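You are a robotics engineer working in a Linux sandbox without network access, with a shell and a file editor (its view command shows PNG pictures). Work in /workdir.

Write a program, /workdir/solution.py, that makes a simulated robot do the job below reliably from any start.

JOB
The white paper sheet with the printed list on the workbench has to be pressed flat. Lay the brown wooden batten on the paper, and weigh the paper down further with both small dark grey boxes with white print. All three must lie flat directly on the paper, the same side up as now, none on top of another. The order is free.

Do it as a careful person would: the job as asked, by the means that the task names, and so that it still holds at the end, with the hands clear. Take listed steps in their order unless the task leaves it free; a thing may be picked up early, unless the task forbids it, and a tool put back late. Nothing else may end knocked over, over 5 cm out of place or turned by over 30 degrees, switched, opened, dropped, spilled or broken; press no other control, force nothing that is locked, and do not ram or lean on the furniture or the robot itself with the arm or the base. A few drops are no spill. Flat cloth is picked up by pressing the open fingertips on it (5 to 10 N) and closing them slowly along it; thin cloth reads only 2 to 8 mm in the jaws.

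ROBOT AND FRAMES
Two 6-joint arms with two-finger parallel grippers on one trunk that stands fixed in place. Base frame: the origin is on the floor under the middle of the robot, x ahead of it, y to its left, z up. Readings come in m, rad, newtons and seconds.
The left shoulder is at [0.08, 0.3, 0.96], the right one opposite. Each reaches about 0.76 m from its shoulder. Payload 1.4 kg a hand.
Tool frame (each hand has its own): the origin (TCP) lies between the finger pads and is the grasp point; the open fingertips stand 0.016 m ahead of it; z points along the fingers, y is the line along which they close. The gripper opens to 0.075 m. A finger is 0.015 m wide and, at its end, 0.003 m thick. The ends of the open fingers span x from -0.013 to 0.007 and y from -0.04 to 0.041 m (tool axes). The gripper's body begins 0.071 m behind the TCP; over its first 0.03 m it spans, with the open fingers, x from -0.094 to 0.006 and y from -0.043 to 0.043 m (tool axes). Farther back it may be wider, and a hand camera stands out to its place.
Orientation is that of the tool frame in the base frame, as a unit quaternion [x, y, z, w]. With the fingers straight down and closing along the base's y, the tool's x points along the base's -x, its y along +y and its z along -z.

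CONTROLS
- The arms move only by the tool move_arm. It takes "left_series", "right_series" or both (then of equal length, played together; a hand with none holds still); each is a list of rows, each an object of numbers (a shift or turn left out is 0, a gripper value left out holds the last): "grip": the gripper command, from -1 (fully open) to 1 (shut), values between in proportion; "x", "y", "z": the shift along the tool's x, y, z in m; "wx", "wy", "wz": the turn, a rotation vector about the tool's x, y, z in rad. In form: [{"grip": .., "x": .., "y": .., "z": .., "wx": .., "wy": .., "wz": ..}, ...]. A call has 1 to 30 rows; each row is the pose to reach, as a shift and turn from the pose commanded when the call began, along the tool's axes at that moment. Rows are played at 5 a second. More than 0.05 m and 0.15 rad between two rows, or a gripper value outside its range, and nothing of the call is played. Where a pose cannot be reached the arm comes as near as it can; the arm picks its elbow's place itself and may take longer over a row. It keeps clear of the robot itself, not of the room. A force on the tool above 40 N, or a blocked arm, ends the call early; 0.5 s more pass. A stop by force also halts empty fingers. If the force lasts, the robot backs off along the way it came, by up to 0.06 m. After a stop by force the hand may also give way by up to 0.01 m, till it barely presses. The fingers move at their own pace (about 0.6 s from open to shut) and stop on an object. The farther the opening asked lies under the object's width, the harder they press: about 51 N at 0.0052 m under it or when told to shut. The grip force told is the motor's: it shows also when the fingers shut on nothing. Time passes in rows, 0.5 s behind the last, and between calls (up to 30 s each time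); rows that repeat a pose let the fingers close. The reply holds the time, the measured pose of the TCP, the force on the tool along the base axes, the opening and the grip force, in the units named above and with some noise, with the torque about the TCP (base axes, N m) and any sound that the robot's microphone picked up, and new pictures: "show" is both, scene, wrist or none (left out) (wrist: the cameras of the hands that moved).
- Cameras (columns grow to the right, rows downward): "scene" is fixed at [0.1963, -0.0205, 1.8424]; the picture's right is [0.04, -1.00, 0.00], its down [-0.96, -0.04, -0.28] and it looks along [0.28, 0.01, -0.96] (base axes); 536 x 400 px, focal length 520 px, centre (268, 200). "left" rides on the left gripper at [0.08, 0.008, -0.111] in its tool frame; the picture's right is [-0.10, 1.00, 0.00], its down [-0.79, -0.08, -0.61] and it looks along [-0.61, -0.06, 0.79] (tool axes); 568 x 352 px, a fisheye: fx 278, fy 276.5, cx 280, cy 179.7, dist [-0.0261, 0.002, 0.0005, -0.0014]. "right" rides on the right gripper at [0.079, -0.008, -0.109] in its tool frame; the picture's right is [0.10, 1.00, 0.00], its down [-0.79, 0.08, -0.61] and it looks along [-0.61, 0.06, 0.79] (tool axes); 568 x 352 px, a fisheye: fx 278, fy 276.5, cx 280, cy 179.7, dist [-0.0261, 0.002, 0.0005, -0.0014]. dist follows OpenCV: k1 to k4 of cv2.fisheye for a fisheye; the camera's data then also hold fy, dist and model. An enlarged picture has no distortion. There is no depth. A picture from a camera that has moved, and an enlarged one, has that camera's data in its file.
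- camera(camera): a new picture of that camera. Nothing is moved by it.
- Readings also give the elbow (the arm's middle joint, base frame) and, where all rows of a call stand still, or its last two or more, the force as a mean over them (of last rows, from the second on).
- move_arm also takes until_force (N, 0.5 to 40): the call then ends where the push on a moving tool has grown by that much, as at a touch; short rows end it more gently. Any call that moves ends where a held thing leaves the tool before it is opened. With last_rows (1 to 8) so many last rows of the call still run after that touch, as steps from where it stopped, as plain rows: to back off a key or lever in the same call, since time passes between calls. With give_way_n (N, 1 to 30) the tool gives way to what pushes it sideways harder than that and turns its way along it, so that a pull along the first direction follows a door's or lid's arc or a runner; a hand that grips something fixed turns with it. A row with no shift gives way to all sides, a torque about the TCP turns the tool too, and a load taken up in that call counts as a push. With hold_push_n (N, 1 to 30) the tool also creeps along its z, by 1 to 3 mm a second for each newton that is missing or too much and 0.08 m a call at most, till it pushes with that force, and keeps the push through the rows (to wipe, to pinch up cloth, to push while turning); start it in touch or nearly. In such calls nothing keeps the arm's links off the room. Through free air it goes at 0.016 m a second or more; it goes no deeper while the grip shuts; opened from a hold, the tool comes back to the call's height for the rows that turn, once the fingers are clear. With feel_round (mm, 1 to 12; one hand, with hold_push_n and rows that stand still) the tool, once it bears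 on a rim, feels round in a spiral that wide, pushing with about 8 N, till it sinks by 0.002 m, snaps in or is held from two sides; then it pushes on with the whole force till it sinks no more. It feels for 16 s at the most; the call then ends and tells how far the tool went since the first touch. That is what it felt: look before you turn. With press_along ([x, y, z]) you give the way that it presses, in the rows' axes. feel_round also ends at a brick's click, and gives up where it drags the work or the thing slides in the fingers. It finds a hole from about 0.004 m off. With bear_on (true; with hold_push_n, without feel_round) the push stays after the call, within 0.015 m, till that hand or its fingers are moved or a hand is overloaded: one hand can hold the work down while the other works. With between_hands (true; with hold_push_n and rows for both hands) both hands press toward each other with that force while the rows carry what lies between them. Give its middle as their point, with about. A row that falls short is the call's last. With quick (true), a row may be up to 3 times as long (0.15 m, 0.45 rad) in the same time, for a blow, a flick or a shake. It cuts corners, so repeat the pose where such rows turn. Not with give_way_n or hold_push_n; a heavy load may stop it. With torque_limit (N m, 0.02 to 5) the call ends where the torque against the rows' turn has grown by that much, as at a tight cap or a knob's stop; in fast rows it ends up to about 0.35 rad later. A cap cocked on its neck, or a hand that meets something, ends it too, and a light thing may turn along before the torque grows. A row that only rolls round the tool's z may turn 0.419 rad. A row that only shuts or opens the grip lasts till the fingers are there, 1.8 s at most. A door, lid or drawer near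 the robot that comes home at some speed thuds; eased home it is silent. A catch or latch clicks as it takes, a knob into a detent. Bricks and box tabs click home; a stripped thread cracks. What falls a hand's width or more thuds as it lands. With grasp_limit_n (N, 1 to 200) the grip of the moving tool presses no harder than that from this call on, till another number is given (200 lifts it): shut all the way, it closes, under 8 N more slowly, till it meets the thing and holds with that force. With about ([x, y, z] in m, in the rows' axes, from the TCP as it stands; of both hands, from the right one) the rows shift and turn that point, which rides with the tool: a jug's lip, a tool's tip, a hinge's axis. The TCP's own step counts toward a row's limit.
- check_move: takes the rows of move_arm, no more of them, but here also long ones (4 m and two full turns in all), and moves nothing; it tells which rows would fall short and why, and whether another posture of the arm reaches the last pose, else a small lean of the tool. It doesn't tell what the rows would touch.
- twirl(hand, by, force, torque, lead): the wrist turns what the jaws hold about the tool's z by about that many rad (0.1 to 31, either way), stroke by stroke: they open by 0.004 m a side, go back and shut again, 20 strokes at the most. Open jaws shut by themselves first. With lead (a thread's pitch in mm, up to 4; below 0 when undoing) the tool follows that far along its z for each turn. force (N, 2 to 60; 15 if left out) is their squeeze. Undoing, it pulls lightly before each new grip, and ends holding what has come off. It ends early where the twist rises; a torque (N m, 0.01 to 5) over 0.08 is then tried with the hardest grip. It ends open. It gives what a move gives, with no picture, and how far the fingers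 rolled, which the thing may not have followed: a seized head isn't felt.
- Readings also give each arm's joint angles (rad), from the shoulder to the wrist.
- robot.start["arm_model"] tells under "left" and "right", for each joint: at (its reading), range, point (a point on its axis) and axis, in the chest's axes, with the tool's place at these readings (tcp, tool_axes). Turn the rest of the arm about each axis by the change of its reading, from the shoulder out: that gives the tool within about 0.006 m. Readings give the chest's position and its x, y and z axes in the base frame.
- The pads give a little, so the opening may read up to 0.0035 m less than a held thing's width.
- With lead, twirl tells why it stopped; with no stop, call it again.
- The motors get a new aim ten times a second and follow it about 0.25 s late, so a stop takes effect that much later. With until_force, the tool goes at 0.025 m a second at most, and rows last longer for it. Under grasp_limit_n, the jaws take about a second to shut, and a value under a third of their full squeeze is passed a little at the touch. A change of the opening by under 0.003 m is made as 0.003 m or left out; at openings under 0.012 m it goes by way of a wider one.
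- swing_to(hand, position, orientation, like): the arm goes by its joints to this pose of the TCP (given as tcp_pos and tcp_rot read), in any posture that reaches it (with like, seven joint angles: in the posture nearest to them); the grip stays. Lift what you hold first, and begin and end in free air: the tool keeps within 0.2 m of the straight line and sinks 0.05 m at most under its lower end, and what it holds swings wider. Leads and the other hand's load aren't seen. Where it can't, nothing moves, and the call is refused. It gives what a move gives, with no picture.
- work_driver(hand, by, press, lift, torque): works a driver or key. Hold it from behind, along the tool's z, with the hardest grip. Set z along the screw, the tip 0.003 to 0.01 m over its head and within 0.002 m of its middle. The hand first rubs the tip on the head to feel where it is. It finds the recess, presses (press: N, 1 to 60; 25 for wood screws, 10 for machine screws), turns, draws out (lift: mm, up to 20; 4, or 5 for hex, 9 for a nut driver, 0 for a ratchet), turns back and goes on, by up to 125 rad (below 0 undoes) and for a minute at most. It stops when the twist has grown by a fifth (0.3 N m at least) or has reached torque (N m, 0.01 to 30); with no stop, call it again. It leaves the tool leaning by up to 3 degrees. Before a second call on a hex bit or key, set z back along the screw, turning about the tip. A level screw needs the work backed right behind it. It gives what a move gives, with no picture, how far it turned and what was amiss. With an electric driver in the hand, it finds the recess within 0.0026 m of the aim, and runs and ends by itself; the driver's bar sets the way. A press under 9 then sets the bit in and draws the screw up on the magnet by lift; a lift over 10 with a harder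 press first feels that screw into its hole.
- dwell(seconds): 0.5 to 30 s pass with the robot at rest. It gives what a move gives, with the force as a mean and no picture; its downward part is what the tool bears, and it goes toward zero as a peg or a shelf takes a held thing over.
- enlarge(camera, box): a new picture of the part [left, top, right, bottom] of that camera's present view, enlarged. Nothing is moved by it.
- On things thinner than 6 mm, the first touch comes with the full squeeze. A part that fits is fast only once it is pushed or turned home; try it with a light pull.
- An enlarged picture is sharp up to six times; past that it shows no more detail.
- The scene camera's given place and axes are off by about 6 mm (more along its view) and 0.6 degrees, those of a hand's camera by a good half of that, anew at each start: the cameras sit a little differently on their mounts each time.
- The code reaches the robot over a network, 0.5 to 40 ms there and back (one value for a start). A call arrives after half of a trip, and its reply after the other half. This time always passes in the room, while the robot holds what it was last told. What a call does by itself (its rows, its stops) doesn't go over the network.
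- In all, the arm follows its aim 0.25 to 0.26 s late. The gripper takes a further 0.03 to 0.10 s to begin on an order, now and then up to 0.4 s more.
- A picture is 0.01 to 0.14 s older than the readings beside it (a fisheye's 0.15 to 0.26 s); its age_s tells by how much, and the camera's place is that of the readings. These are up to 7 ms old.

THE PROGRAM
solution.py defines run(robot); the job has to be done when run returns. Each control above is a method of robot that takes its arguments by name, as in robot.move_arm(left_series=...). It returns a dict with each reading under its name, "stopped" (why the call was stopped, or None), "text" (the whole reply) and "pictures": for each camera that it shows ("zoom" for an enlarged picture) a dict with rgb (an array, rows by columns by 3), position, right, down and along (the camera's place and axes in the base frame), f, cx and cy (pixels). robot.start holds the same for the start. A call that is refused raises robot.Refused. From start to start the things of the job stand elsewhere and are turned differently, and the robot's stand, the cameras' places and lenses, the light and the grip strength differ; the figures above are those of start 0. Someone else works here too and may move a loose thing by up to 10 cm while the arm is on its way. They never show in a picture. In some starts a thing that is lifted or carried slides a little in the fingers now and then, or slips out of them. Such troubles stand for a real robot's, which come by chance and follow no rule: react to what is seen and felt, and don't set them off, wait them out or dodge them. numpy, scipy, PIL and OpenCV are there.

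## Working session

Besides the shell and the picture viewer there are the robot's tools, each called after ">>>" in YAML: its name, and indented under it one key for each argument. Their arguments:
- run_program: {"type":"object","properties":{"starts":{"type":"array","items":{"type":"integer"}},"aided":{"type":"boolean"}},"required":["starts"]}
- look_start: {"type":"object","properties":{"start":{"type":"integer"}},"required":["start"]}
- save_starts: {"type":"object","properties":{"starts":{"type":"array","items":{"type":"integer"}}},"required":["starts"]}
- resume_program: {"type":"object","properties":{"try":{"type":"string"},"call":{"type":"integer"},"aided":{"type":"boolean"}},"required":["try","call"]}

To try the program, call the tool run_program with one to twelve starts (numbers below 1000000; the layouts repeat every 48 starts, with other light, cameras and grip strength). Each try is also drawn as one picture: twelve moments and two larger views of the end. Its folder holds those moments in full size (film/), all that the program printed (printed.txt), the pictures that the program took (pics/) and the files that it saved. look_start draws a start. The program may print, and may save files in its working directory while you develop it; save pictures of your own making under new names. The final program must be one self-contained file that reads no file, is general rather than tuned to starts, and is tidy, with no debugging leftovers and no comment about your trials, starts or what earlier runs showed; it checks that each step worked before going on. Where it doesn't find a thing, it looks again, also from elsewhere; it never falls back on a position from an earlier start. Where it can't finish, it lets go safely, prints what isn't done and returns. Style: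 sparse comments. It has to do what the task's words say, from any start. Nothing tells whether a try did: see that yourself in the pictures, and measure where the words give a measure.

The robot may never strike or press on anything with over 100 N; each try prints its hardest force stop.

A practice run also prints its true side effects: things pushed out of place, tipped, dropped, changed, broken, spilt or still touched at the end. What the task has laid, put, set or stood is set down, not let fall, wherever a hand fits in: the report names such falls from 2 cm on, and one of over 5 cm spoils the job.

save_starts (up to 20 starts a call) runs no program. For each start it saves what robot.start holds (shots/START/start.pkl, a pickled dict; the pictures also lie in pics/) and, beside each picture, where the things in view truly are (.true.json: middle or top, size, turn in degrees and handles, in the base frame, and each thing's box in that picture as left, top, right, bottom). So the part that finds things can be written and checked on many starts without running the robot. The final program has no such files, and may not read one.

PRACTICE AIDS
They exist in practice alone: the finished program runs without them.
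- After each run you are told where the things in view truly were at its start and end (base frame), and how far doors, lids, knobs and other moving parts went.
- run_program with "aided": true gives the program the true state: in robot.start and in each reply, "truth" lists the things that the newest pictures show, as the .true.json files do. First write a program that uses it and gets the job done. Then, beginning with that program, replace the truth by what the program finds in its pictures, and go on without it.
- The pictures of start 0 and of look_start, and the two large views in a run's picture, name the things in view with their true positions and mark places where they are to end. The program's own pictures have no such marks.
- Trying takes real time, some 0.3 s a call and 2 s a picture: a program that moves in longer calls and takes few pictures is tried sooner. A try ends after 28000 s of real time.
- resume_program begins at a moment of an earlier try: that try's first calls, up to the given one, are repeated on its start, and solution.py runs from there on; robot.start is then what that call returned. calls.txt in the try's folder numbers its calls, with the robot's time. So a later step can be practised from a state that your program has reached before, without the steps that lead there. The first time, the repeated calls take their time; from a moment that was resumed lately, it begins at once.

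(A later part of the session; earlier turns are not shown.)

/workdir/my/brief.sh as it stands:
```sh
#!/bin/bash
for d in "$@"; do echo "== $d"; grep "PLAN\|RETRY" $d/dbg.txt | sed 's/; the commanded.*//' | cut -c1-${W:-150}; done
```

>>> run_program:
  starts: [45,39,36,12,93,87]
  aided: true

```text
start 45: the program ran to its end; ended at 1176 s after 395 calls; force stops 0; side effects: none; picture: runs/023_start45/film.png
truly, at the start (base frame, m): rough batten middle [0.719, 0.045, 0.895], turned -179.0 degrees; punch list middle [0.598, 0.23, 0.881], its own corners [[0.493, 0.303, 0.88], [0.504, 0.143, 0.88], [0.703, 0.157, 0.88], [0.692, 0.317, 0.88]], 100% lying open; one-inch brad box middle [0.613, -0.129, 0.897], turned 133.0 degrees; one-inch brad box middle [0.774, 0.247, 0.897], turned -83.0 degrees; screwdriver middle [0.56, -0.68, 0.892], turned -90.0 degrees; laser measure button middle [0.706, -0.52, 0.911], slid to -0.0 (shut 0.0, open 0.003); moisture meter button middle [0.767, -0.39, 0.909], slid to -0.0 (shut 0.0, open 0.003); laser measure middle [0.72, -0.52, 0.894], turned -90.0 degrees; moisture meter middle [0.787, -0.39, 0.893], turned -90.0 degrees
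truly, at the end (base frame, m): rough batten middle [0.615, 0.098, 0.895], turned -163.0 degrees; punch list middle [0.6, 0.229, 0.88], its own corners [[0.495, 0.302, 0.88], [0.505, 0.143, 0.88], [0.704, 0.155, 0.88], [0.694, 0.315, 0.88]], 100% lying open; one-inch brad box middle [0.546, 0.266, 0.897], turned -177.0 degrees; one-inch brad box middle [0.765, 0.341, 0.897], turned -19.0 degrees; screwdriver middle [0.56, -0.68, 0.892], turned -90.0 degrees
truly, parts that move: laser measure button slides from 0 (shut) to 3 (open) mm: -0 at the start, -0 to -0 on the way, -0 at the end; moisture meter button slides from 0 (shut) to 3 (open) mm: -0 at the start, -0 to -0 on the way, -0 at the end; radio volume knob turns from 0 (shut) to 240 (open) degrees: 0 at the start, 0 to 0 on the way, 0 at the end; radio tuning knob turns from 0 (shut) to 240 (open) degrees: 60 at the start, 60 to 60 on the way, 60 at the end; radio aerial turns from 0 (shut) to 90 (open) degrees: -0 at the start, -0 to -0 on the way, -0 at the end
Not done: a box does not lie on the paper; a batten does not lie on the paper.

start 39: the program ran to its end; ended at 539 s after 218 calls; force stops 0; side effects: none; picture: runs/023_start39/film.png
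truly, at the start (base frame, m): rough batten middle [0.567, -0.032, 0.895], turned 174.0 degrees; punch list middle [0.598, 0.13, 0.881], its own corners [[0.493, 0.203, 0.88], [0.504, 0.043, 0.88], [0.703, 0.057, 0.88], [0.692, 0.217, 0.88]], 100% lying open; one-inch brad box middle [0.691, -0.224, 0.897], turned 177.0 degrees; one-inch brad box middle [0.781, -0.002, 0.897], turned 160.0 degrees; moisture meter button middle [0.692, -0.521, 0.909], slid to -0.0 (shut 0.0, open 0.003); moisture meter middle [0.712, -0.521, 0.893], turned -90.0 degrees; laser measure button middle [0.706, -0.62, 0.911], slid to -0.0 (shut 0.0, open 0.003)
truly, at the end (base frame, m): rough batten middle [0.603, 0.081, 0.895], turned -176.0 degrees; punch list middle [0.599, 0.13, 0.88], its own corners [[0.494, 0.203, 0.88], [0.505, 0.043, 0.88], [0.704, 0.057, 0.88], [0.694, 0.216, 0.88]], 100% lying open; one-inch brad box middle [0.546, 0.166, 0.897], turned -176.0 degrees; one-inch brad box middle [0.647, 0.171, 0.897], turned -176.0 degrees; moisture meter button middle [0.692, -0.521, 0.909], slid to -0.0 (shut 0.0, open 0.003); moisture meter middle [0.712, -0.521, 0.893], turned -90.0 degrees
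truly, parts that move: moisture meter button slides from 0 (shut) to 3 (open) mm: -0 at the start, -0 to -0 on the way, -0 at the end; laser measure button slides from 0 (shut) to 3 (open) mm: -0 at the start, -0 to -0 on the way, -0 at the end; radio volume knob turns from 0 (shut) to 240 (open) degrees: 0 at the start, 0 to 0 on the way, 0 at the end; radio tuning knob turns from 0 (shut) to 240 (open) degrees: 60 at the start, 60 to 60 on the way, 60 at the end
Trying anew: the batten is not where it was
Trying anew: stopped in row 8 (right hand): the held thing left the tool; the commanded pose is now the measured one
The batten and both boxes lie on the paper.

start 36: the program ran to its end; ended at 455 s after 172 calls; force stops 0; side effects: none; picture: runs/023_start36/film.png
truly, at the start (base frame, m): rough batten middle [0.719, -0.177, 0.895], turned 49.0 degrees; punch list middle [0.598, 0.03, 0.881], its own corners [[0.493, 0.103, 0.88], [0.504, -0.057, 0.88], [0.703, -0.043, 0.88], [0.692, 0.117, 0.88]], 100% lying open; one-inch brad box middle [0.556, -0.2, 0.897], turned -108.0 degrees; one-inch brad box middle [0.796, 0.155, 0.897], turned 58.0 degrees; moisture meter button middle [0.727, -0.59, 0.909], slid to -0.0 (shut 0.0, open 0.003); moisture meter middle [0.747, -0.59, 0.893], turned -90.0 degrees
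truly, at the end (base frame, m): rough batten middle [0.602, -0.021, 0.895], turned 4.0 degrees; punch list middle [0.598, 0.03, 0.88], its own corners [[0.493, 0.103, 0.88], [0.504, -0.057, 0.88], [0.704, -0.043, 0.88], [0.693, 0.117, 0.88]], 100% lying open; one-inch brad box middle [0.551, 0.057, 0.897], turned -161.0 degrees; one-inch brad box middle [0.65, 0.073, 0.897], turned 4.0 degrees
truly, parts that move: moisture meter button slides from 0 (shut) to 3 (open) mm: -0 at the start, -0 to -0 on the way, -0 at the end; radio volume knob turns from 0 (shut) to 240 (open) degrees: 0 at the start, 0 to 0 on the way, 0 at the end; radio aerial turns from 0 (shut) to 90 (open) degrees: -0 at the start, -0 to -0 on the way, -0 at the end; radio tuning knob turns from 0 (shut) to 240 (open) degrees: 60 at the start, 60 to 60 on the way, 60 at the end
The batten and both boxes lie on the paper.

start 12: the program ran to its end; ended at 473 s after 184 calls; force stops 0; side effects: none; picture: runs/023_start12/film.png
truly, at the start (base frame, m): rough batten middle [0.581, -0.146, 0.895], turned -160.0 degrees; punch list middle [0.598, 0.13, 0.881], its own corners [[0.493, 0.203, 0.88], [0.504, 0.043, 0.88], [0.703, 0.057, 0.88], [0.692, 0.217, 0.88]], 100% lying open; one-inch brad box middle [0.695, -0.262, 0.897], turned 4.0 degrees; one-inch brad box middle [0.82, 0.194, 0.897], turned 124.0 degrees; moisture meter button middle [0.692, -0.551, 0.909], slid to -0.0 (shut 0.0, open 0.003); moisture meter middle [0.712, -0.551, 0.893], turned -90.0 degrees; laser measure button middle [0.706, -0.62, 0.911], slid to -0.0 (shut 0.0, open 0.003)
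truly, at the end (base frame, m): rough batten middle [0.599, 0.177, 0.895], turned -177.0 degrees; punch list middle [0.598, 0.13, 0.88], its own corners [[0.492, 0.203, 0.88], [0.504, 0.043, 0.88], [0.703, 0.057, 0.88], [0.692, 0.217, 0.88]], 100% lying open; one-inch brad box middle [0.652, 0.093, 0.897], turned 3.0 degrees; one-inch brad box middle [0.551, 0.086, 0.897], turned -176.0 degrees
truly, parts that move: moisture meter button slides from 0 (shut) to 3 (open) mm: -0 at the start, -0 to -0 on the way, -0 at the end; laser measure button slides from 0 (shut) to 3 (open) mm: -0 at the start, -0 to -0 on the way, -0 at the end; radio volume knob turns from 0 (shut) to 240 (open) degrees: 0 at the start, 0 to 0 on the way, 0 at the end; radio tuning knob turns from 0 (shut) to 240 (open) degrees: 60 at the start, 60 to 60 on the way, 60 at the end; radio aerial turns from 0 (shut) to 90 (open) degrees: -0 at the start, -0 to -0 on the way, -0 at the end
The batten and both boxes lie on the paper.

start 93: the program ran to its end; ended at 537 s after 210 calls; force stops 0; side effects: none; picture: runs/023_start93/film.png
truly, at the start (base frame, m): rough batten middle [0.719, 0.045, 0.895], turned -179.0 degrees; punch list middle [0.598, 0.23, 0.881], its own corners [[0.493, 0.303, 0.88], [0.504, 0.143, 0.88], [0.703, 0.157, 0.88], [0.692, 0.317, 0.88]], 100% lying open; one-inch brad box middle [0.613, -0.129, 0.897], turned 133.0 degrees; one-inch brad box middle [0.774, 0.247, 0.897], turned -83.0 degrees; screwdriver middle [0.56, -0.68, 0.892], turned -90.0 degrees; laser measure button middle [0.706, -0.52, 0.911], slid to -0.0 (shut 0.0, open 0.003); moisture meter button middle [0.767, -0.39, 0.909], slid to -0.0 (shut 0.0, open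 0.003); laser measure middle [0.72, -0.52, 0.894], turned -90.0 degrees; moisture meter middle [0.787, -0.39, 0.893], turned -90.0 degrees
truly, at the end (base frame, m): rough batten middle [0.605, 0.234, 0.895], turned 154.0 degrees; punch list middle [0.577, 0.188, 0.88], its own corners [[0.522, 0.304, 0.88], [0.452, 0.16, 0.88], [0.632, 0.073, 0.88], [0.702, 0.217, 0.88]], 100% lying open; one-inch brad box middle [0.603, 0.131, 0.897], turned 154.0 degrees; one-inch brad box middle [0.515, 0.173, 0.897], turned -26.0 degrees; screwdriver middle [0.56, -0.68, 0.892], turned -90.0 degrees
truly, parts that move: laser measure button slides from 0 (shut) to 3 (open) mm: -0 at the start, -0 to -0 on the way, -0 at the end; moisture meter button slides from 0 (shut) to 3 (open) mm: -0 at the start, -0 to -0 on the way, -0 at the end; radio volume knob turns from 0 (shut) to 240 (open) degrees: 0 at the start, 0 to 0 on the way, 0 at the end; radio tuning knob turns from 0 (shut) to 240 (open) degrees: 60 at the start, 60 to 60 on the way, 60 at the end; radio aerial turns from 0 (shut) to 90 (open) degrees: -0 at the start, -0 to -0 on the way, -0 at the end
Trying anew: stopped in row 11 (left hand): the held thing left the tool; the commanded pose is now the measured one
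Trying anew: the box is not where it was
The batten and both boxes lie on the paper.

start 87: the program ran to its end; ended at 447 s after 175 calls; force stops 0; side effects: none; picture: runs/023_start87/film.png
truly, at the start (base frame, m): rough batten middle [0.567, -0.032, 0.895], turned 174.0 degrees; punch list middle [0.598, 0.13, 0.881], its own corners [[0.493, 0.203, 0.88], [0.504, 0.043, 0.88], [0.703, 0.057, 0.88], [0.692, 0.217, 0.88]], 100% lying open; one-inch brad box middle [0.691, -0.224, 0.897], turned 177.0 degrees; one-inch brad box middle [0.781, -0.002, 0.897], turned 160.0 degrees; moisture meter button middle [0.692, -0.521, 0.909], slid to -0.0 (shut 0.0, open 0.003); moisture meter middle [0.712, -0.521, 0.893], turned -90.0 degrees; laser measure button middle [0.706, -0.62, 0.911], slid to -0.0 (shut 0.0, open 0.003)
truly, at the end (base frame, m): rough batten middle [0.593, 0.182, 0.895], turned -176.0 degrees; punch list middle [0.598, 0.13, 0.88], its own corners [[0.493, 0.203, 0.88], [0.504, 0.043, 0.88], [0.703, 0.057, 0.88], [0.692, 0.217, 0.88]], 100% lying open; one-inch brad box middle [0.539, 0.099, 0.897], turned 94.0 degrees; one-inch brad box middle [0.636, 0.107, 0.897], turned -145.0 degrees; moisture meter button middle [0.692, -0.521, 0.909], slid to -0.0 (shut 0.0, open 0.003)
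truly, parts that move: moisture meter button slides from 0 (shut) to 3 (open) mm: -0 at the start, -0 to -0 on the way, -0 at the end; laser measure button slides from 0 (shut) to 3 (open) mm: -0 at the start, -0 to -0 on the way, -0 at the end; radio volume knob turns from 0 (shut) to 240 (open) degrees: 0 at the start, 0 to 0 on the way, 0 at the end; radio tuning knob turns from 0 (shut) to 240 (open) degrees: 60 at the start, 60 to 60 on the way, 60 at the end; radio aerial turns from 0 (shut) to 90 (open) degrees: -0 at the start, -0 to -0 on the way, -0 at the end
Trying anew: the batten is not where it was
The batten and both boxes lie on the paper.
```

```bash
cd /workdir && W=190 my/brief.sh runs/023_start45 runs/023_start93 runs/023_start39 runs/023_start87
```

```text
== runs/023_start45
PLAN 15 RAKE tip -100+59j way 14 len 105 box left tilt 55 slack 14 (779,238,97) -> (735,313,115) got (743,310,114)
PLAN 43 RAKE tip -77+22j way -27 len 30 box left tilt 55 slack 22 (743,310,114) -> (740,319,121) got (742,314,118)
PLAN 71 PUSH tip -68+37j way -43 len 30 box left tilt 57 slack 51 (742,314,118) -> (748,325,123) got (746,322,123)
PLAN 85 CARRY off 43 box left tilt 55 slack 18 (622,-140,133) -> (552,255,4) got (553,256,4)
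PLAN 108 RAKE tip -45+147j way -105 len 30 box left tilt 55 slack 95 (746,321,122) -> (759,329,133) got (757,328,132)
PLAN 136 CARRY off 75 batten left tilt 55 slack 27 (732,40,1) -> (611,168,4) got (610,168,5)
PLAN 157 PUSH tip -62+40j way -107 len 30 box left tilt 57 slack 38 (757,329,132) -> (765,336,143) got (767,336,140)
PLAN 173 PUSH tip -60+42j way -70 len 30 box left tilt 68 slack 37 (767,336,141) -> (769,349,147) got (770,346,149)
PLAN 194 RELAY off 55 batten left tilt 39 slack 101 (610,168,5) -> (646,75,174) got (646,73,173)
PLAN 214 CARRY off 30 batten left tilt 45 slack 48 (646,73,173) -> (611,168,4) got (610,168,4)
PLAN 242 RELAY off 30 batten left tilt 39 slack 79 (610,168,4) -> (611,69,5) got (607,67,4)
PLAN 263 PUSH tip 42-50j way 128 len 30 box left tilt 68 slack 3 (770,346,149) -> (768,336,155) got (772,336,154)
PLAN 277 PUSH tip -50+48j way -73 len 30 box left tilt 57 slack 9 (772,336,154) -> (771,349,160) got (772,342,160)
PLAN 291 CARRY off 30 batten left tilt 39 slack 43 (607,67,4) -> (611,168,4) got (609,168,4)
PLAN 316 RELAY off 30 batten left tilt 45 slack 104 (609,168,4) -> (625,40,172) got (626,39,172)
PLAN 336 CARRY off 30 batten left tilt 45 slack 49 (626,39,172) -> (611,168,4) got (609,168,4)
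PLAN 360 RELAY off 55 batten left tilt 45 slack 126 (609,168,4) -> (624,88,18) got (623,88,18)
PLAN 381 PUSH tip 42-49j way 125 len 30 box left tilt 68 slack 2 (772,343,159) -> (771,332,165) got (773,335,161)
== runs/023_start93
PLAN 15 RAKE tip -95+53j way 28 len 105 box left tilt 55 slack 15 (769,247,96) -> (715,321,113) got (733,312,113)
PLAN 43 RAKE tip -91+70j way 21 len 75 box left tilt 55 slack 14 (733,312,113) -> (691,355,125) got (703,350,120)
PLAN 73 PUSH tip 62+13j way 166 len 105 box left tilt 57 slack 46 (703,350,120) -> (738,309,155) got (736,320,142)
PLAN 88 PUSH tip 24-71j way 100 len 90 box left tilt 68 slack 53 (736,320,142) -> (735,266,171) got (739,270,167)
RETRY stopped in row 11 (left hand): the held thing left the tool
PLAN 103 CARRY off 18 box left tilt 55 slack 12 (739,270,167) -> (519,179,163) got (707,260,167)
PLAN 118 CARRY off 10 box left tilt 50 slack 20 (707,260,167) -> (510,177,154) got (509,175,154)
PLAN 138 CARRY off 95 batten left tilt 50 slack 15 (724,47,0) -> (595,236,154) got (601,237,154)
RETRY the box is not where it was
PLAN 160 CARRY off 36 box left tilt 55 slack 12 (605,-130,135) -> (600,133,154) got (509,175,154)
PLAN 168 RELAY off 0 box right tilt 50 slack 32 (613,-204,133) -> (535,-1,156) got (534,0,156)
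PLAN 190 CARRY off 0 box left tilt 39 slack 45 (534,0,156) -> (600,133,154) got (598,133,153)
== runs/023_start39
PLAN 15 RAKE tip -24+87j way -38 len 90 box right tilt 55 slack 34 (765,-2,160) -> (720,64,163) got (733,55,162)
RETRY the batten is not where it was
PLAN 48 RAKE tip 40+80j way -55 len 90 box left tilt 55 slack 45 (733,55,162) -> (724,121,177) got (733,55,162)
PLAN 58 RAKE tip 36+86j way -71 len 105 box left tilt 55 slack 29 (733,55,162) -> (722,139,2) got (730,131,2)
PLAN 87 PUSH tip -26-47j way 101 len 30 box left tilt 68 slack 48 (730,131,2) -> (730,144,171) got (732,142,170)
PLAN 101 CARRY off 43 box left tilt 55 slack 14 (732,142,170) -> (626,173,4) got (629,172,4)
RETRY stopped in row 8 (right hand): the held thing left the tool
PLAN 121 CARRY off 10 box right tilt 55 slack 54 (677,-227,177) -> (535,145,64) got (629,172,4)
PLAN 135 CARRY off 10 box right tilt 55 slack 70 (657,-191,5) -> (535,145,64) got (531,142,64)
PLAN 157 CARRY off 18 box right tilt 55 slack 29 (531,142,64) -> (534,87,4) got (533,88,4)
PLAN 177 CARRY off 0 box left tilt 39 slack 59 (533,88,4) -> (528,165,4) got (527,166,4)
PLAN 197 CARRY off 55 batten right tilt 50 slack 87 (595,-65,175) -> (585,79,4) got (587,81,4)
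== runs/023_start87
PLAN 15 RAKE tip 78-87j way 81 len 105 box left tilt 55 slack 52 (788,-8,160) -> (734,-81,144) got (748,-75,148)
RETRY the batten is not where it was
PLAN 48 RAKE tip 110-44j way 85 len 105 box left tilt 55 slack 100 (748,-75,148) -> (711,-150,170) got (696,-229,176)
PLAN 58 RAKE tip 103-95j way 78 len 105 box left tilt 55 slack 44 (747,-75,149) -> (709,-143,177) got (722,-135,170)
PLAN 88 CARRY off 30 batten left tilt 45 slack 43 (589,-17,173) -> (603,176,4) got (601,178,4)
PLAN 109 CARRY off 36 box right tilt 55 slack 27 (722,-134,170) -> (648,105,34) got (644,103,34)
PLAN 130 RELAY off 10 box right tilt 50 slack 39 (696,-230,176) -> (546,-44,151) got (543,-40,151)
PLAN 152 CARRY off 0 box left tilt 45 slack 54 (543,-40,151) -> (547,94,94) got (547,95,94)
```

View /workdir/runs/023_start45/film.png

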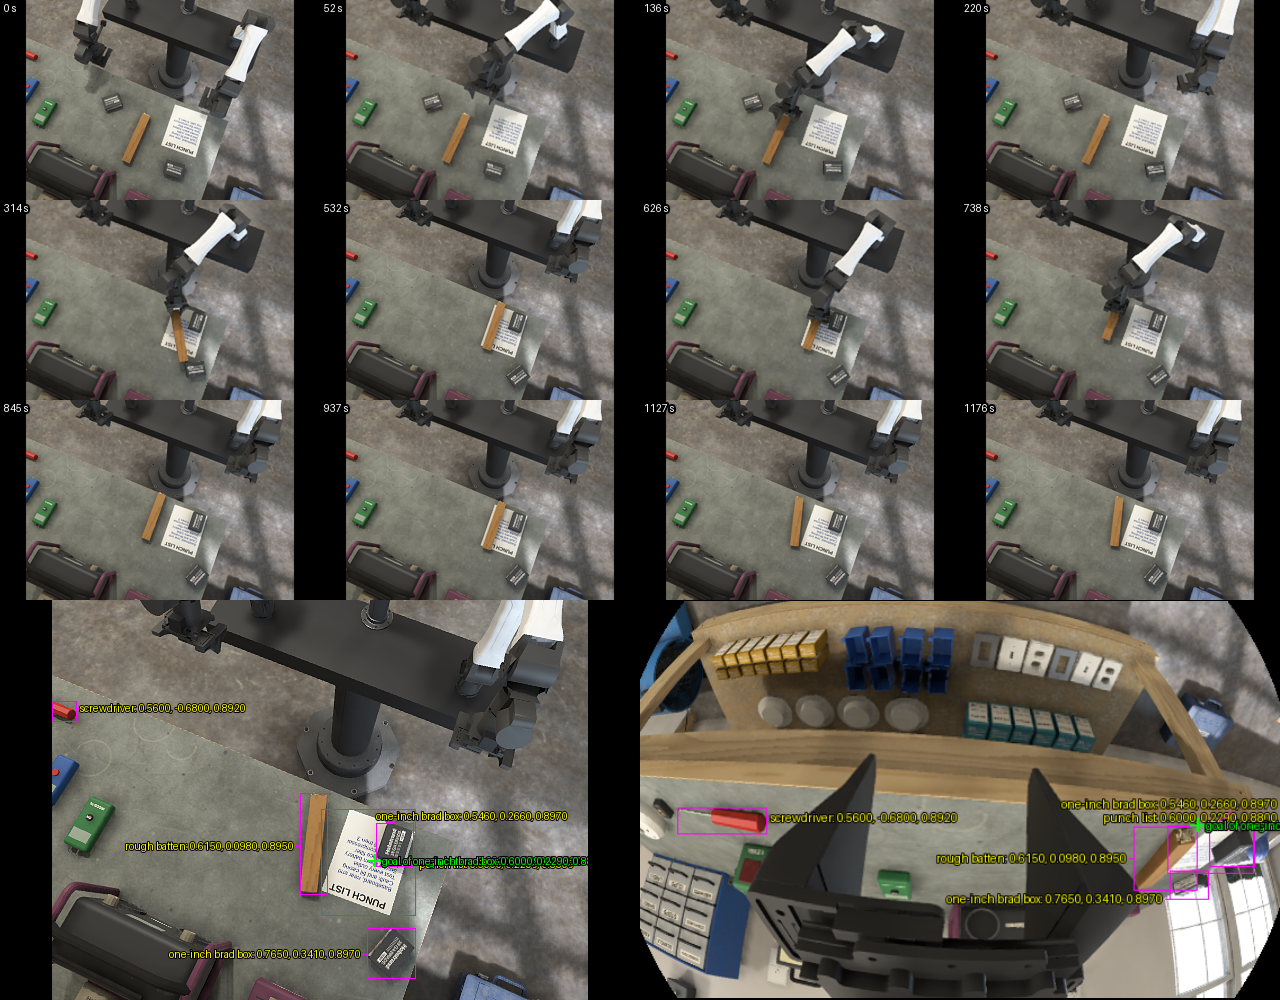

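```bash
cd /workdir && ls my my/src_v1 runs | head -150 | tr '\n' ' '; grep -il "drag" my/* my/src_v*/* 2>/dev/null; cat src/z_dev.py
```

```text
my: __pycache__ base0.py base1.py brief.sh build.py chk.py ed.py fing.py h.txt h0.txt h1.txt kin0.py lib.py m0.png m1.png m2.png m3.png mont.py p0.png p0.txt p1.png p1.txt reach.py show.sh side.py src_v1 src_v2 src_v3 stats.py stiff.py t.png t_box.py t_box2.py t_cal.py t_d.py t_det.py t_f.py t_f2.py t_f3.py t_f4.py t_hand.py t_j.py t_map.py t_plan.py t_push.py t_st.py t_v.py tile.py two.sh vis0.py  my/src_v1: a_geom.py b_vision.py c_arm.py d_plan.py e_job.py z_dev.py  runs: 004_start0 005_start0 005_start2 006_start0 007_start0 008_start0 009_start6 010_start6 011_start1 011_start2 011_start6 012_start0 012_start10 012_start3 012_start4 012_start5 012_start7 012_start8 012_start9 013_start45 013_start7 014_start45 015_start3 015_start5 015_start7 015_start8 016_start10 016_start16 016_start24 016_start26 016_start33 016_start37 016_start42 017_start12 017_start39 018_start12 018_start36 018_start45 019_start11 019_start13 019_start14 019_start15 019_start17 019_start18 019_start19 019_start20 019_start21 019_start22 019_start23 019_start25 020_start27 020_start28 020_start29 020_start30 020_start31 020_start32 020_start34 020_start35 020_start38 020_start40 020_start41 020_start43 021_start12 021_start36 021_start39 021_start44 021_start45 021_start46 021_start47 022_start30 022_start31 022_start4 023_start12 023_start36 023_start39 023_start45 023_start87 023_start93 my/src_v1/e_job.py
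my/src_v1/z_dev.py


import pickle as _pickle, time as _time
np.set_printoptions(suppress=True, linewidth=220, precision=2)
DEV = {"n": 0, "log": [], "truth": None, "t": 0, "fits": []}


def log_line(*a):
    print(*a, file=open("dbg.txt", "a"))


class Spy:
    def __init__(self, robot):
        self._r = robot
        self.start, self.Refused = robot.start, robot.Refused

    def __getattr__(self, name):
        def call(**k):
            r = getattr(self._r, name)(**k)
            DEV["t"] = r.get("time_s", DEV["t"]); DEV["calls"] = DEV.get("calls", 0) + 1
            if r.get("pictures"):
                DEV["log"].append((name, {a: b for a, b in r.items()}))
                DEV["truth"] = r.get("truth")
            return r
        return call


def log_start(robot):
    return Spy(robot)


_run = run


def run(robot):
    try:
        _run(robot)
    finally:
        _pickle.dump((DEV["log"], DEV["fits"]), open("log.pkl", "wb"))


def log_move(arm, pose, q):
    e = step_between(pose, arm.pose())
    log_line("     mv", DEV["calls"], DEV["t"], e[:3] * 1000, "dq", np.degrees(arm.joints() - q), "trim", np.degrees(arm.trim),
             "F", arm.reply[arm.side + "_contact_force"], arm.opening())


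def _truth():
    return [(t["name"][-3:], t["centre"], t.get("yaw"), t.get("tilt")) for t in DEV["truth"] or [] if t["name"][-3:] in ("box", "ten", "ist")]


def _save(im, tag):
    DEV["n"] += 1
    cv2.putText(im, f"{DEV['n']} {tag} t={DEV['t']}", (4, 14), 0, .45, (0, 255, 255), 1)
    cv2.imwrite(f"v{DEV['n']:03d}.jpg", im)


def _draw(im, view, kind, pose, col):
    points = outline(kind, inverse(pose)[:3, 3])[0]
    for p in view.pixels(apply(pose, points)):
        if 0 <= p[0] < im.shape[1] and 0 <= p[1] < im.shape[0] and view.usable[int(p[1]), int(p[0])]:
            cv2.circle(im, tuple(np.int32(np.rint(p * 16))), 10, col, -1, 16, 4)


def log_fit(arm, view, things, held, poses, fit, good):
    im = np.uint8(view.rgb[..., ::-1]).copy()
    for thing, pose in zip([*things, *held], poses):
        _draw(im, view, thing.kind, pose, (0, 255, 0) if good else (0, 0, 255))
    _save(im, arm.side)
    DEV["fits"].append(dict(n=DEV["n"], log=len(DEV["log"]) - 1, side=arm.side, mount=arm.mount, before=view.pose, after=arm.pose(), opening=arm.opening(),
                            things=[tuple(t) for t in things], held=[tuple(t) for t in held], poses=poses))
    e = step_between(arm.read_pose(), arm.pose()); d = step_between(view.pose @ inverse(arm.mount), arm.pose())
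    log_line(f"   look v{DEV['n']}", good, "err", e[:3] * 1000, np.degrees(e[3:]), "change", d[:3] * 1000, np.degrees(d[3:]), np.rint(fit.matched), np.rint(fit.seen))
    if DEV["truth"]: log_line("       truth", _truth())


def log_survey(job, view, found):
    im = np.uint8(view.rgb[..., ::-1]).copy()
    for thing in found:
        _draw(im, view, thing.kind, inverse(view.pose) @ thing.pose, (0, 255, 0))
    _save(im, "survey")
    log_line(f" survey v{DEV['n']}", [(t.kind, (t.pose[:2, 3] * 1000).round().tolist(), round(float(np.degrees(yaw_of(t.pose))), 1)) for t in found])
    if DEV["truth"]: log_line("       truth", _truth())


def log_push(end, tip, edge, way, last, cost):
    DEV.setdefault("push", []).append((end, tip, edge, way, last))


def _xy(pose):
    return f"({pose[0, 3] * 1000:.0f},{pose[1, 3] * 1000:.0f},{np.degrees(yaw_of(pose)) % 180:.0f})"


def log_plan(job, move):
    thing = job.things[move.index]
    if not isinstance(move, Carry):
        way = np.exp(1j * np.angle((move.tools[1] - move.tools[0])[:2, 3] @ (1, 1j)))
        DEV["chosen"] = end, tip, edge, way, last = [p for p in DEV["push"] if abs(p[3] - way) < 1e-6][-1]
        tool, tag = move.tools[0], f"{type(move).__name__.upper()} tip {tip.mean() * 1000:.0f} way {np.degrees(np.angle(way)):.0f} len {last * 15}"
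    else:
        end, tool, tag = move.target, move.hold, ("CARRY" if move.final else "RELAY") + f" off {np.linalg.norm(move.hold[:2, 3]) * 1000:.0f}"
    DEV["end"] = end
    DEV["head"] = f"{tag} {thing.kind} {move.arm.side} tilt {np.degrees(np.arccos(-tool[2, 2])):.0f} slack {move.arm.slack(thing.pose @ tool) * 1000:.0f} {_xy(thing.pose)} -> {_xy(end)}"
    log_line("plan", DEV["head"], "call", DEV["calls"]); DEV["call0"] = DEV["calls"]


def log_result(job, move, before):
    near = [t for t in job.things if t.kind == before.kind]
    got = min(near, key=lambda t: np.linalg.norm((t.pose - DEV["end"])[:2, 3]), default=None)
    log_line("PLAN", DEV["call0"], DEV["head"], "got", got and _xy(got.pose))
    if got and not isinstance(move, Carry):
        DEV["fits"].append(dict(push=DEV["chosen"], kind=before.kind, before=before.pose, after=got.pose, tools=move.tools, real=DEV.pop("pushed", None), rake=isinstance(move, Rake)))
```

View /workdir/runs/023_start93/film.png

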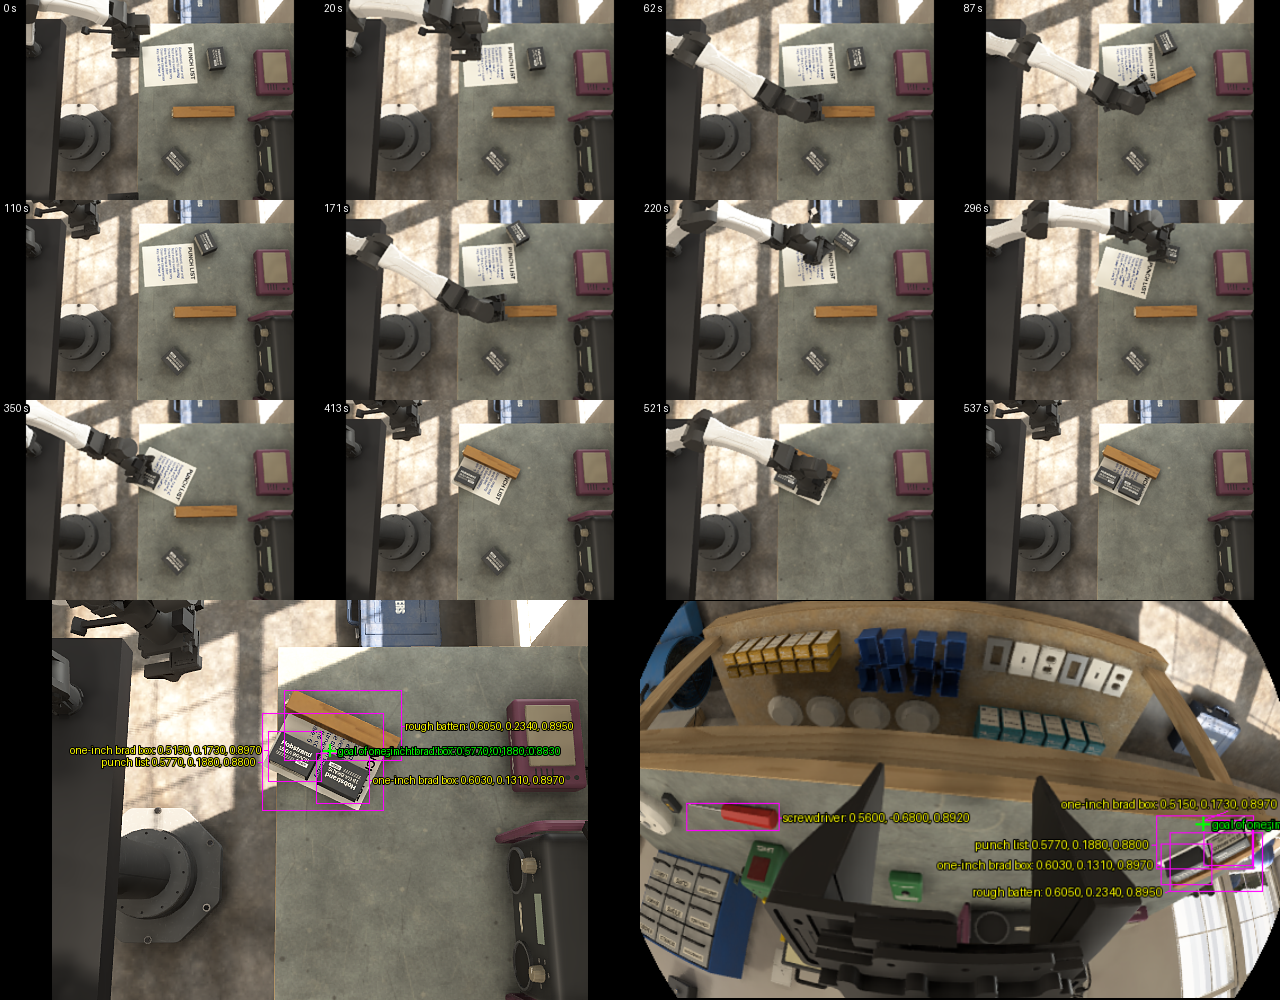

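```bash
cd /workdir && grep -n -i -B3 -A28 "drag" my/src_v1/e_job.py | head -90; grep -n "survey v" runs/023_start93/dbg.txt | cut -c1-220 | head -14; cat my/t_plan.py; cat my/reach.py | head -40
```

```text
197-            arm.follow(path[0], push=-PRESS * UP, touching=True)
198-            log_line("  pressed", step_between(path[0], arm.pose())[:3] * 1000) #D
199-            arm.follow(path[1:], 0.004, push=PRESS * (0.6 * way - UP), touching=True)
200:            log_line("  dragged", step_between(path[-1], arm.pose())[:3] * 1000) #D
201-            arm.go(backed_off(arm.pose(), 0.012), 0.006, push=np.zeros(3), touching=True)
202-        else:
203-            arm.settle(path[0])
204-            arm.follow(path[1:], 0.004)
205-            clear = shifted(path[-1], -0.006 * way)
206-            arm.follow([clear, *line(clear, backed_off(clear, rise + 0.006))], 0.007)
207-
208-    def make(self, move):
209-        if isinstance(move, Shove):
210-            self.shove(*move)
211-        else:
212-            self.pick(move.arm, move.index, move.hold)
213-            self.place(move.arm, move.target, move.hold, move.final)
214-
215-    def withdraw(self, arm):
216-        """Puts back whatever the hand still holds and takes the hand off the bench."""
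217-        if self.held:
218-            arm.set_grip(0)
219-        if self.holding(arm):
220-            index, held = self.held
221-            origin = self.things[index].pose @ inverse(held.pose)
222-            high = 0.05 * UP * (np.linalg.norm((origin - arm.pose())[:2, 3]) > 0.02)
223-            start, end = shifted(arm.pose(), high), shifted(origin, LIFT * UP + high)
224-            arm.follow([start, *line(start, end, 10)], 0.015, push=WEIGHT[held.kind] * UP)
225-            self.set_down(arm, origin)
226-        self.held = None
227-        if 0.02 < arm.opening() and arm.reply[f"{arm.side}_grip_force"] > 1:
228-            arm.set_grip(min(OPEN, arm.opening() + 0.014))
6: survey v1 [('box', [605.0, -131.0], 136.1), ('box', [770.0, 248.0], 96.3), ('batten', [715.0, 46.0], 0.2)]
9: survey v2 [('box', [605.0, -131.0], 136.1), ('box', [770.0, 248.0], 96.3), ('batten', [715.0, 46.0], 0.2), ('paper', [594.0, 232.0], 3.6)]
69: survey v10 [('box', [604.0, -131.0], 136.3), ('box', [733.0, 312.0], 113.4), ('batten', [720.0, 46.0], 0.3), ('paper', [594.0, 232.0], 3.6)]
125: survey v17 [('box', [605.0, -130.0], 135.9), ('box', [703.0, 350.0], 119.9), ('batten', [724.0, 47.0], 0.4), ('paper', [593.0, 232.0], 3.7)]
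151: survey v20 [('box', [604.0, -131.0], 136.2), ('box', [736.0, 320.0], 142.3), ('batten', [724.0, 47.0], 0.5), ('paper', [594.0, 232.0], 3.7)]
175: survey v23 [('box', [739.0, 270.0], 166.6), ('box', [604.0, -131.0], 136.0), ('batten', [724.0, 47.0], 0.5)]
178: survey v24 [('box', [739.0, 270.0], 166.6), ('box', [604.0, -131.0], 136.0), ('batten', [724.0, 47.0], 0.5), ('paper', [578.0, 202.0], 163.5)]
225: survey v28 [('box', [707.0, 260.0], 167.2), ('box', [605.0, -131.0], 135.4), ('batten', [724.0, 47.0], 0.4), ('paper', [572.0, 190.0], 154.0)]
266: survey v34 [('box', [605.0, -130.0], 135.6), ('box', [509.0, 175.0], 153.9), ('batten', [724.0, 47.0], 0.5), ('paper', [572.0, 190.0], 153.8)]
307: survey v40 [('box', [605.0, -130.0], 135.3), ('box', [509.0, 175.0], 153.9), ('batten', [601.0, 237.0], 153.6), ('paper', [572.0, 190.0], 153.8)]
325: survey v43 [('box', [613.0, -204.0], 132.6), ('box', [509.0, 175.0], 154.2), ('batten', [601.0, 237.0], 153.7), ('paper', [572.0, 190.0], 153.8)]
369: survey v49 [('box', [534.0, 0.0], 155.7), ('box', [509.0, 175.0], 153.5), ('batten', [602.0, 236.0], 153.5), ('paper', [572.0, 190.0], 153.8)]
410: survey v55 [('box', [598.0, 133.0], 153.3), ('box', [509.0, 175.0], 153.4), ('batten', [601.0, 236.0], 153.6), ('paper', [572.0, 190.0], 153.8)]
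import lib
from lib import *
def draw(B,paper,things,im=None,col=(255,255,255)):
    if im is None:
        im=np.dstack([B.top*60]*3).astype(np.uint8); im[B.to_clutter==0]=(120,0,120)
        cv2.polylines(im,[cv2.convexHull(np.int32(cells_of(corners_of(paper))))],True,(200,200,200))
    for t in things: cv2.polylines(im,[cv2.convexHull(np.int32(cells_of(corners_of(t))))],True,col)
    return im
def sim(s,seed=0,noise=0.):
    rng=np.random.default_rng(seed); r=Fake(s); T=truth(s); B=true_bench(s,T); arms=[Arm(r,'left'),Arm(r,'right')]
    paper=[t for t in T if t.kind=='paper'][0]; things=[t for t in T if t.kind=='box']+[t for t in T if t.kind=='batten']
    if noise:
        for a in arms: a.error[6:8]=rng.normal(size=2)*noise
    out=[]; im=draw(B,paper,things,col=(0,0,255)); t0=time.time(); sb=0; rk=False
    for k in range(int(os.environ.get("K",14))):
        if all(on_paper(t,paper) for t in things): break
        P=Planner(arms,B,paper,things,sb,rk); P.random=rng; m=P.next_move()
        if m is None:
            out.append('NONE'); sb+=1
            if sb>4: break
            continue
        sb=0
        th=things[m.index]; rk|=isinstance(m,Rake)
        if isinstance(m,Carry):
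            path=P.carry_path(m.arm,th.kind,m.hold,th.pose,m.target,P.others(m.index)); hgt=(path@inverse(m.hold))[:,2,3].max()-th.pose[2,3]
            new=m.target; out.append(f"{'C' if m.final else 'RELAY'}{m.index}{m.arm.side[0]}{np.degrees(np.arccos(-m.hold[2,2])):.0f}"+('^' if hgt>.04 else '')); col=(0,255,0) if m.final else (255,255,0)
        else:
            key=[k for k,v in LAST.items() if abs(v[3]-np.exp(1j*np.angle((m.tools[1]-m.tools[0])[:2,3]@(1,1j))))<1e-6][-1]
            end,tip,edge,way,last=LAST[key]; n=rng.normal(size=2)*.002
            st=pushed(HALF[th.kind],np.array([tip+n@(1,1j)]),np.array([edge]),np.array([way]),rng.uniform(.0,.15))[0,max(last-int(rng.random()<.6),1)]
            new=th.pose@planar(st); tl=th.pose@m.tools; out.append(f"{type(m).__name__[:2]}{m.index}{m.arm.side[0]}{np.degrees(np.arccos(-tl[0,2,2])):.0f}"); col=(0,255,255)
            cv2.polylines(im,[np.int32(cells_of(apply(tl,np.array([[0,0,.016]]))[:,0]))],False,(255,128,0),2)
            cv2.polylines(im,[np.int32(cells_of(apply(tl[0],np.array([[0,0,.016],[0,0,-.03]]))))],False,(255,0,255),1)
            if isinstance(m,Rake): draw(B,paper,[Thing('batten',m.carry.target)],im,(255,100,100))
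        log_line(out[-1],new[:2,3],round(np.degrees(yaw_of(new))%180),'eff',[P.efforts(a,th.kind,new,[],OPEN).min().round(2) for a in arms])
        things[m.index]=Thing(th.kind,new); draw(B,paper,[things[m.index]],im,col)
    else: out.append('LOOP')
    print(s,' '.join(out),f'{time.time()-t0:.0f}s',flush=True)
    im=np.ascontiguousarray(im[50:320,90:410][::-1,::-1]); cv2.putText(im,str(s),(5,20),0,.7,(0,255,255),1); return im
if __name__=='__main__':
    lib.VERB=os.environ.get('V')
    ims=[sim(int(s)%100,int(s)//100,noise=float(os.environ.get('N',0))) for s in sys.argv[2:]]
    while len(ims)%5: ims.append(ims[0]*0)
    cv2.imwrite(sys.argv[1],np.vstack([np.hstack(ims[i:i+5]) for i in range(0,len(ims),5)]))
from kin0 import *
def toolR(yaw,t):
    h=np.stack([np.cos(yaw),np.sin(yaw),0*yaw],-1); up=np.array([0,0,1.])
    z=h*np.sin(t)[...,None]-up*np.cos(t)[...,None]; x=-h*np.cos(t)[...,None]-up*np.sin(t)[...,None]
    return np.stack([x,np.cross(z,x),z],-1)
for s in range(48):
    t=json.load(open(f'/workdir/shots/{s}/pics/000_scene.true.json'))['things']
    o=f'{s:2d} '
    for x in t:
        n=x['name'].split()[-1][:3]
        if n not in('bat','box'): continue
        best=[]
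        for side in('left','right'):
            for flip in(0,np.pi):
                T,O=np.meshgrid(np.radians(np.arange(-60,71,2.5)),np.array([0,-.015,.015]) if n=='box' else np.array([0,-.03,.03]))
                y=np.full(T.shape,np.radians(x['yaw'])+flip); R=toolR(y,T)
                p=np.array(x['centre'])+O[...,None]*np.array([np.cos(y[0,0]),np.sin(y[0,0]),0])+[0,0,.005]
                q,m=ik(side,p,R)
                ok=(m>.005)&(q>LO+.05).all(-1)&(q<HI-.05).all(-1)
                if ok.any(): 
                    tt=np.degrees(T[ok]); best.append((side[0],tt[np.argmin(abs(tt))]))
        c=x['centre']; r=min(np.hypot(c[0]-.06,c[1]-.3),np.hypot(c[0]-.06,c[1]+.3))
        o+=f"| {n} r={r:.2f} "+(' '.join(f'{a}{b:.0f}' for a,b in best) or 'NONE').ljust(20)
    print(o)
```

```bash
cd /workdir && sed -n 180,202p my/src_v1/e_job.py; grep -n "PRESS" my/src_v1/*.py | head -3; for r in 013_start45 013_start7 014_start45; do echo == $r; grep -B2 -A1 "pressed\|dragged\|^plan\|PLAN" runs/$r/dbg.txt | grep -v "truth\|^--" | cut -c1-200 | head -34; done
```

```text
            if np.linalg.norm(miss[:2]) < 0.004 and miss[2] < 0.016:
                break
            arm.go(shifted(tool, UP * height), 0.006)
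        self.set_down(arm, tool)

    def shove(self, arm, index, tools, pressing):
        rise = 0.015 if pressing else CLEAR_OF_TOP
        self.approach(arm, index, tools[0], rise + 0.008)
        path = self.things[index].pose @ tools
        if arm.slack(path).min() < -0.003:
            raise Retry(f"the {self.things[index].kind} is out of reach")
        way = (path[-1] - path[-2])[:3, 3] / np.linalg.norm((path[-1] - path[-2])[:3, 3])
        arm.follow(backed_off(path[0], rise), 0.008)
        arm.set_grip(0)
        arm.go(path[0], 0.006, touching=pressing)
        if pressing:
            path = shifted(path, -0.002 * UP)
            arm.follow(path[0], push=-PRESS * UP, touching=True)
            log_line("  pressed", step_between(path[0], arm.pose())[:3] * 1000) #D
            arm.follow(path[1:], 0.004, push=PRESS * (0.6 * way - UP), touching=True)
            log_line("  dragged", step_between(path[-1], arm.pose())[:3] * 1000) #D
            arm.go(backed_off(arm.pose(), 0.012), 0.006, push=np.zeros(3), touching=True)
        else:
my/src_v1/e_job.py:7:PRESS = 7.0
my/src_v1/e_job.py:197:            arm.follow(path[0], push=-PRESS * UP, touching=True)
my/src_v1/e_job.py:199:            arm.follow(path[1:], 0.004, push=PRESS * (0.6 * way - UP), touching=True)
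== 013_start45
== 013_start7
== 014_start45
```

```bash
cd /workdir && for r in 013_start45 013_start7 014_start45; do echo == $r; ls runs/$r | tr '\n' ' ' | cut -c1-200; echo; grep -h "pressed\|dragged\|^plan\|PLAN\|survey v\|Trying" runs/$r/printed.txt runs/$r/dbg.txt 2>/dev/null | cut -c1-200 | head -24; done; grep -n -A32 "def .*shove\|def drag\|def presses" my/src_v1/d_plan.py | head -70
```

```text
== 013_start45
calls.txt dbg.txt film film.png log.pkl pics printed.txt solution.py v001.jpg v002.jpg v003.jpg v004.jpg v005.jpg v006.jpg v007.jpg v008.jpg v009.jpg v010.jpg v011.jpg v012.jpg v013.jpg 

 survey v1 [('box', [781.0, 238.0], 97.0), ('box', [622.0, -140.0], 133.4), ('batten', [728.0, 35.0], 1.0)]
 survey v2 [('box', [781.0, 238.0], 97.0), ('box', [622.0, -140.0], 133.4), ('batten', [728.0, 35.0], 1.0), ('paper', [605.0, 220.0], 4.4)]
 survey v7 [('box', [781.0, 238.0], 96.9), ('box', [622.0, -140.0], 133.4), ('batten', [728.0, 35.0], 1.0), ('paper', [605.0, 220.0], 4.4)]
 survey v10 [('box', [779.0, 238.0], 97.0), ('box', [622.0, -140.0], 133.4), ('batten', [728.0, 35.0], 1.0), ('paper', [605.0, 220.0], 4.4)]
 survey v13 [('box', [774.0, 239.0], 99.7), ('box', [622.0, -140.0], 133.5), ('batten', [728.0, 35.0], 1.1), ('paper', [605.0, 220.0], 4.4)]
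== 013_start7
calls.txt dbg.txt film film.png log.pkl pics printed.txt solution.py v001.jpg v002.jpg v003.jpg v004.jpg v005.jpg v006.jpg v007.jpg v008.jpg v009.jpg v010.jpg v011.jpg v012.jpg v013.jpg v014.jpg v015.

 survey v1 [('box', [622.0, 229.0], 89.5), ('box', [677.0, -155.0], 103.5), ('batten', [538.0, 38.0], 47.5)]
 survey v2 [('box', [622.0, 229.0], 89.5), ('box', [677.0, -155.0], 103.5), ('batten', [538.0, 38.0], 47.5), ('paper', [397.0, 105.0], 49.5)]
 survey v7 [('box', [622.0, 228.0], 89.6), ('box', [677.0, -155.0], 103.1), ('batten', [539.0, 38.0], 47.6), ('paper', [397.0, 105.0], 49.5)]
 survey v10 [('box', [622.0, 228.0], 89.6), ('box', [677.0, -155.0], 103.1), ('batten', [539.0, 38.0], 47.5), ('paper', [397.0, 105.0], 49.5)]
 survey v13 [('box', [622.0, 228.0], 89.6), ('box', [676.0, -155.0], 103.1), ('batten', [539.0, 38.0], 47.6), ('paper', [397.0, 105.0], 49.5)]
 survey v16 [('box', [622.0, 228.0], 89.6), ('box', [676.0, -155.0], 103.1), ('batten', [539.0, 38.0], 47.5), ('paper', [397.0, 105.0], 49.5)]
 survey v19 [('box', [622.0, 228.0], 89.6), ('box', [676.0, -155.0], 103.0), ('batten', [539.0, 38.0], 47.6), ('paper', [397.0, 105.0], 49.5)]
 survey v22 [('box', [674.0, -155.0], 103.0), ('box', [622.0, 228.0], 89.6), ('batten', [539.0, 38.0], 47.6), ('paper', [397.0, 105.0], 49.5)]
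== 014_start45
calls.txt dbg.txt film film.png log.pkl pics printed.txt solution.py v001.jpg v002.jpg v003.jpg v004.jpg v005.jpg v006.jpg v007.jpg v008.jpg 

 survey v1 [('box', [781.0, 238.0], 97.0), ('box', [622.0, -140.0], 133.4), ('batten', [728.0, 35.0], 1.0)]
 survey v2 [('box', [781.0, 238.0], 97.0), ('box', [622.0, -140.0], 133.4), ('batten', [728.0, 35.0], 1.0), ('paper', [605.0, 220.0], 4.4)]
56:def shove_options(thing):
57-    """Ways to slide a thing with the shut fingertips, by pushing a side or by pressing on the top.
58-
59-    Returns the touched points and pushed faces' inward normals (zero on top), and the poses the thing goes through.
60-    """
61-    half, touches = HALF[thing.kind][:2], []
62-    for axis, sign, side in itertools.product((0, 1), (-1, 1), (-1, 0, 1)):
63-        normal, point = -sign * np.eye(2)[axis], side * (half - np.maximum(0.011, 0.2 * half))
64-        point[axis] = sign * half[axis]
65-        touches.append((point, normal))
66-    tops = ((0, 0), (0.018, 0), (-0.018, 0), (0, 0.01), (0, -0.01)) if thing.kind == "box" else \
67-        itertools.product((-0.085, 0, 0.085), (-0.006, 0.006))
68-    touches += [(point, (0, 0)) for point in tops]
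69-    lengths = np.array([0.025, 0.045, 0.07, 0.1])
70-    point, normal, angle, length = map(np.array, zip(*(
71-        (*touch, angle, length) for touch in touches for angle in np.radians(range(0, 360, 15)) for length in lengths)))
72-    pressing, way = ~normal.any(1), np.column_stack([np.cos(angle), np.sin(angle)])
73-    lever = np.column_stack([-point[:, 1], point[:, 0]])
74-    inertia = (half ** 2).sum() * np.where(pressing & (thing.kind == "box"), 8, 1) + (point ** 2).sum(1)
75-    force = way - lever * ((lever * way).sum(1) / inertia)[:, None]
76-    grips = (force * normal).sum(1) > 0.92 * np.linalg.norm(force, axis=1)
77-    stands = (np.abs(0.75 * point + 0.02 * way) < 0.93 * half).all(1)
78-
79-    touch, yaw, poses, steps = point.copy(), np.zeros(len(point)), [], 10
80-    for _ in range(steps + 1):
81-        poses.append(pose_of(np.pad(touch, ((0, 0), (0, 1)))) @ about(2, yaw) @ pose_of(np.pad(-point, ((0, 0), (0, 1)))))
82-        heading = angle + np.where(pressing, 0, yaw)
83-        touch = touch + np.column_stack([np.cos(heading), np.sin(heading)]) * (length / steps)[:, None]
84-        yaw = yaw + (lever[:, 0] * np.cos(heading - yaw) + lever[:, 1] * np.sin(heading - yaw)) / inertia * length / steps
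85-    chosen = np.where(pressing, stands, grips) & (np.abs(yaw) < 0.85)
86-    return point[chosen], normal[chosen], thing.pose @ np.stack(poses, 1)[chosen]
87-
88-
--
213:    def shove_tools(self, thing, point, normal, poses, obstacles):
214-        """The arm and the tool poses for one shove, from the run-up on; None if no hand can make it."""
215-        touched, pressing = apply(poses, np.r_[point, 0][None])[:, 0], not normal.any()
216-        inward = poses[:, :3, :2] @ normal
217-        touched = np.vstack([touched[0] - RUN_UP * inward[0], touched])
218-        touched[:, 2] = BENCH_Z + (2 * HALF[thing.kind][2] if pressing else PUSH_HEIGHT)
219-        leans = [(tilt, 0) for tilt in ((25, 35, 45, 54) if pressing else (36, 43, 49))]
220-        leans += [(tilt, roll) for tilt in (55, 62, 68) for roll in (-100, 100) if pressing]
221-        swing, tilt, roll = np.radians([(swing, *lean) for swing in range(-45, 46, 15) for lean in leans]).T
222-        found = []
223-        for arm in self.arms:
224-            heading = np.arctan2(*(touched.mean(0) - arm.base)[1::-1]) + swing
225-            axes = hand_axes(heading, tilt, roll)
226-            tips = apply(axes, np.vstack(finger_points(0)[:, :4]))
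227-            tip = tips[np.arange(len(axes)), tips[..., 2].argmin(1)] if pressing else \
228-                np.column_stack([tips[:, [2, 6], :2].mean(1), tips[..., 2].min(1)])
229-            tools = shifted(axes[:, None], touched - tip[:, None])
230-            ends = backed_off(tools[:, [0, -1]], 0.01 if pressing else CLEAR_OF_TOP)
231-            slack = arm.slack(np.concatenate([tools, ends], 1)).min(1)
232-            facing = (np.column_stack([np.cos(heading), np.sin(heading)]) @ inward[:, :2].T).min(1)
233-            cost = 15 * (0.03 - np.minimum(slack, 0.03)) + 0.2 * (tilt / 0.9) ** 4 + 0.2 * swing ** 2
234-            for option in np.flatnonzero((slack > 0.003) & (pressing | (facing > 0.3))):
235-                if self.hand_room(np.vstack([tools[option], ends[option]]), 0, obstacles).min() > 0:
236-                    found.append((cost[option], arm, tools[option]))
237-        return min(found, key=lambda entry: entry[0], default=None)
238-
239:    def best_shove(self, index, placing):
240-        thing, obstacles = self.things[index], [*self.others(index), self.paper]
241-        points, normals, paths = shove_options(thing)
242-        rims = apply(paths, rim_of(thing.kind))
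243-        gaps = np.stack([self.room(rims, obstacles) - 0.014, self.bench.inside(rims).min(-1) - 0.02])
244-        free = (gaps.min(2) >= np.minimum(gaps[..., 0], 0) - 0.001).all(0)
245-        if distance_to("paper", self.paper.pose, rims[0, 0]).min() < 0.003 or not free.any():
246-            return np.inf, None
247-        points, normals, paths = points[free], normals[free], paths[free]
248-        travel = np.linalg.norm(np.diff(apply(paths, np.pad(points, ((0, 0), (0, 1)))[:, None, None]), axis=1), axis=-1)
```

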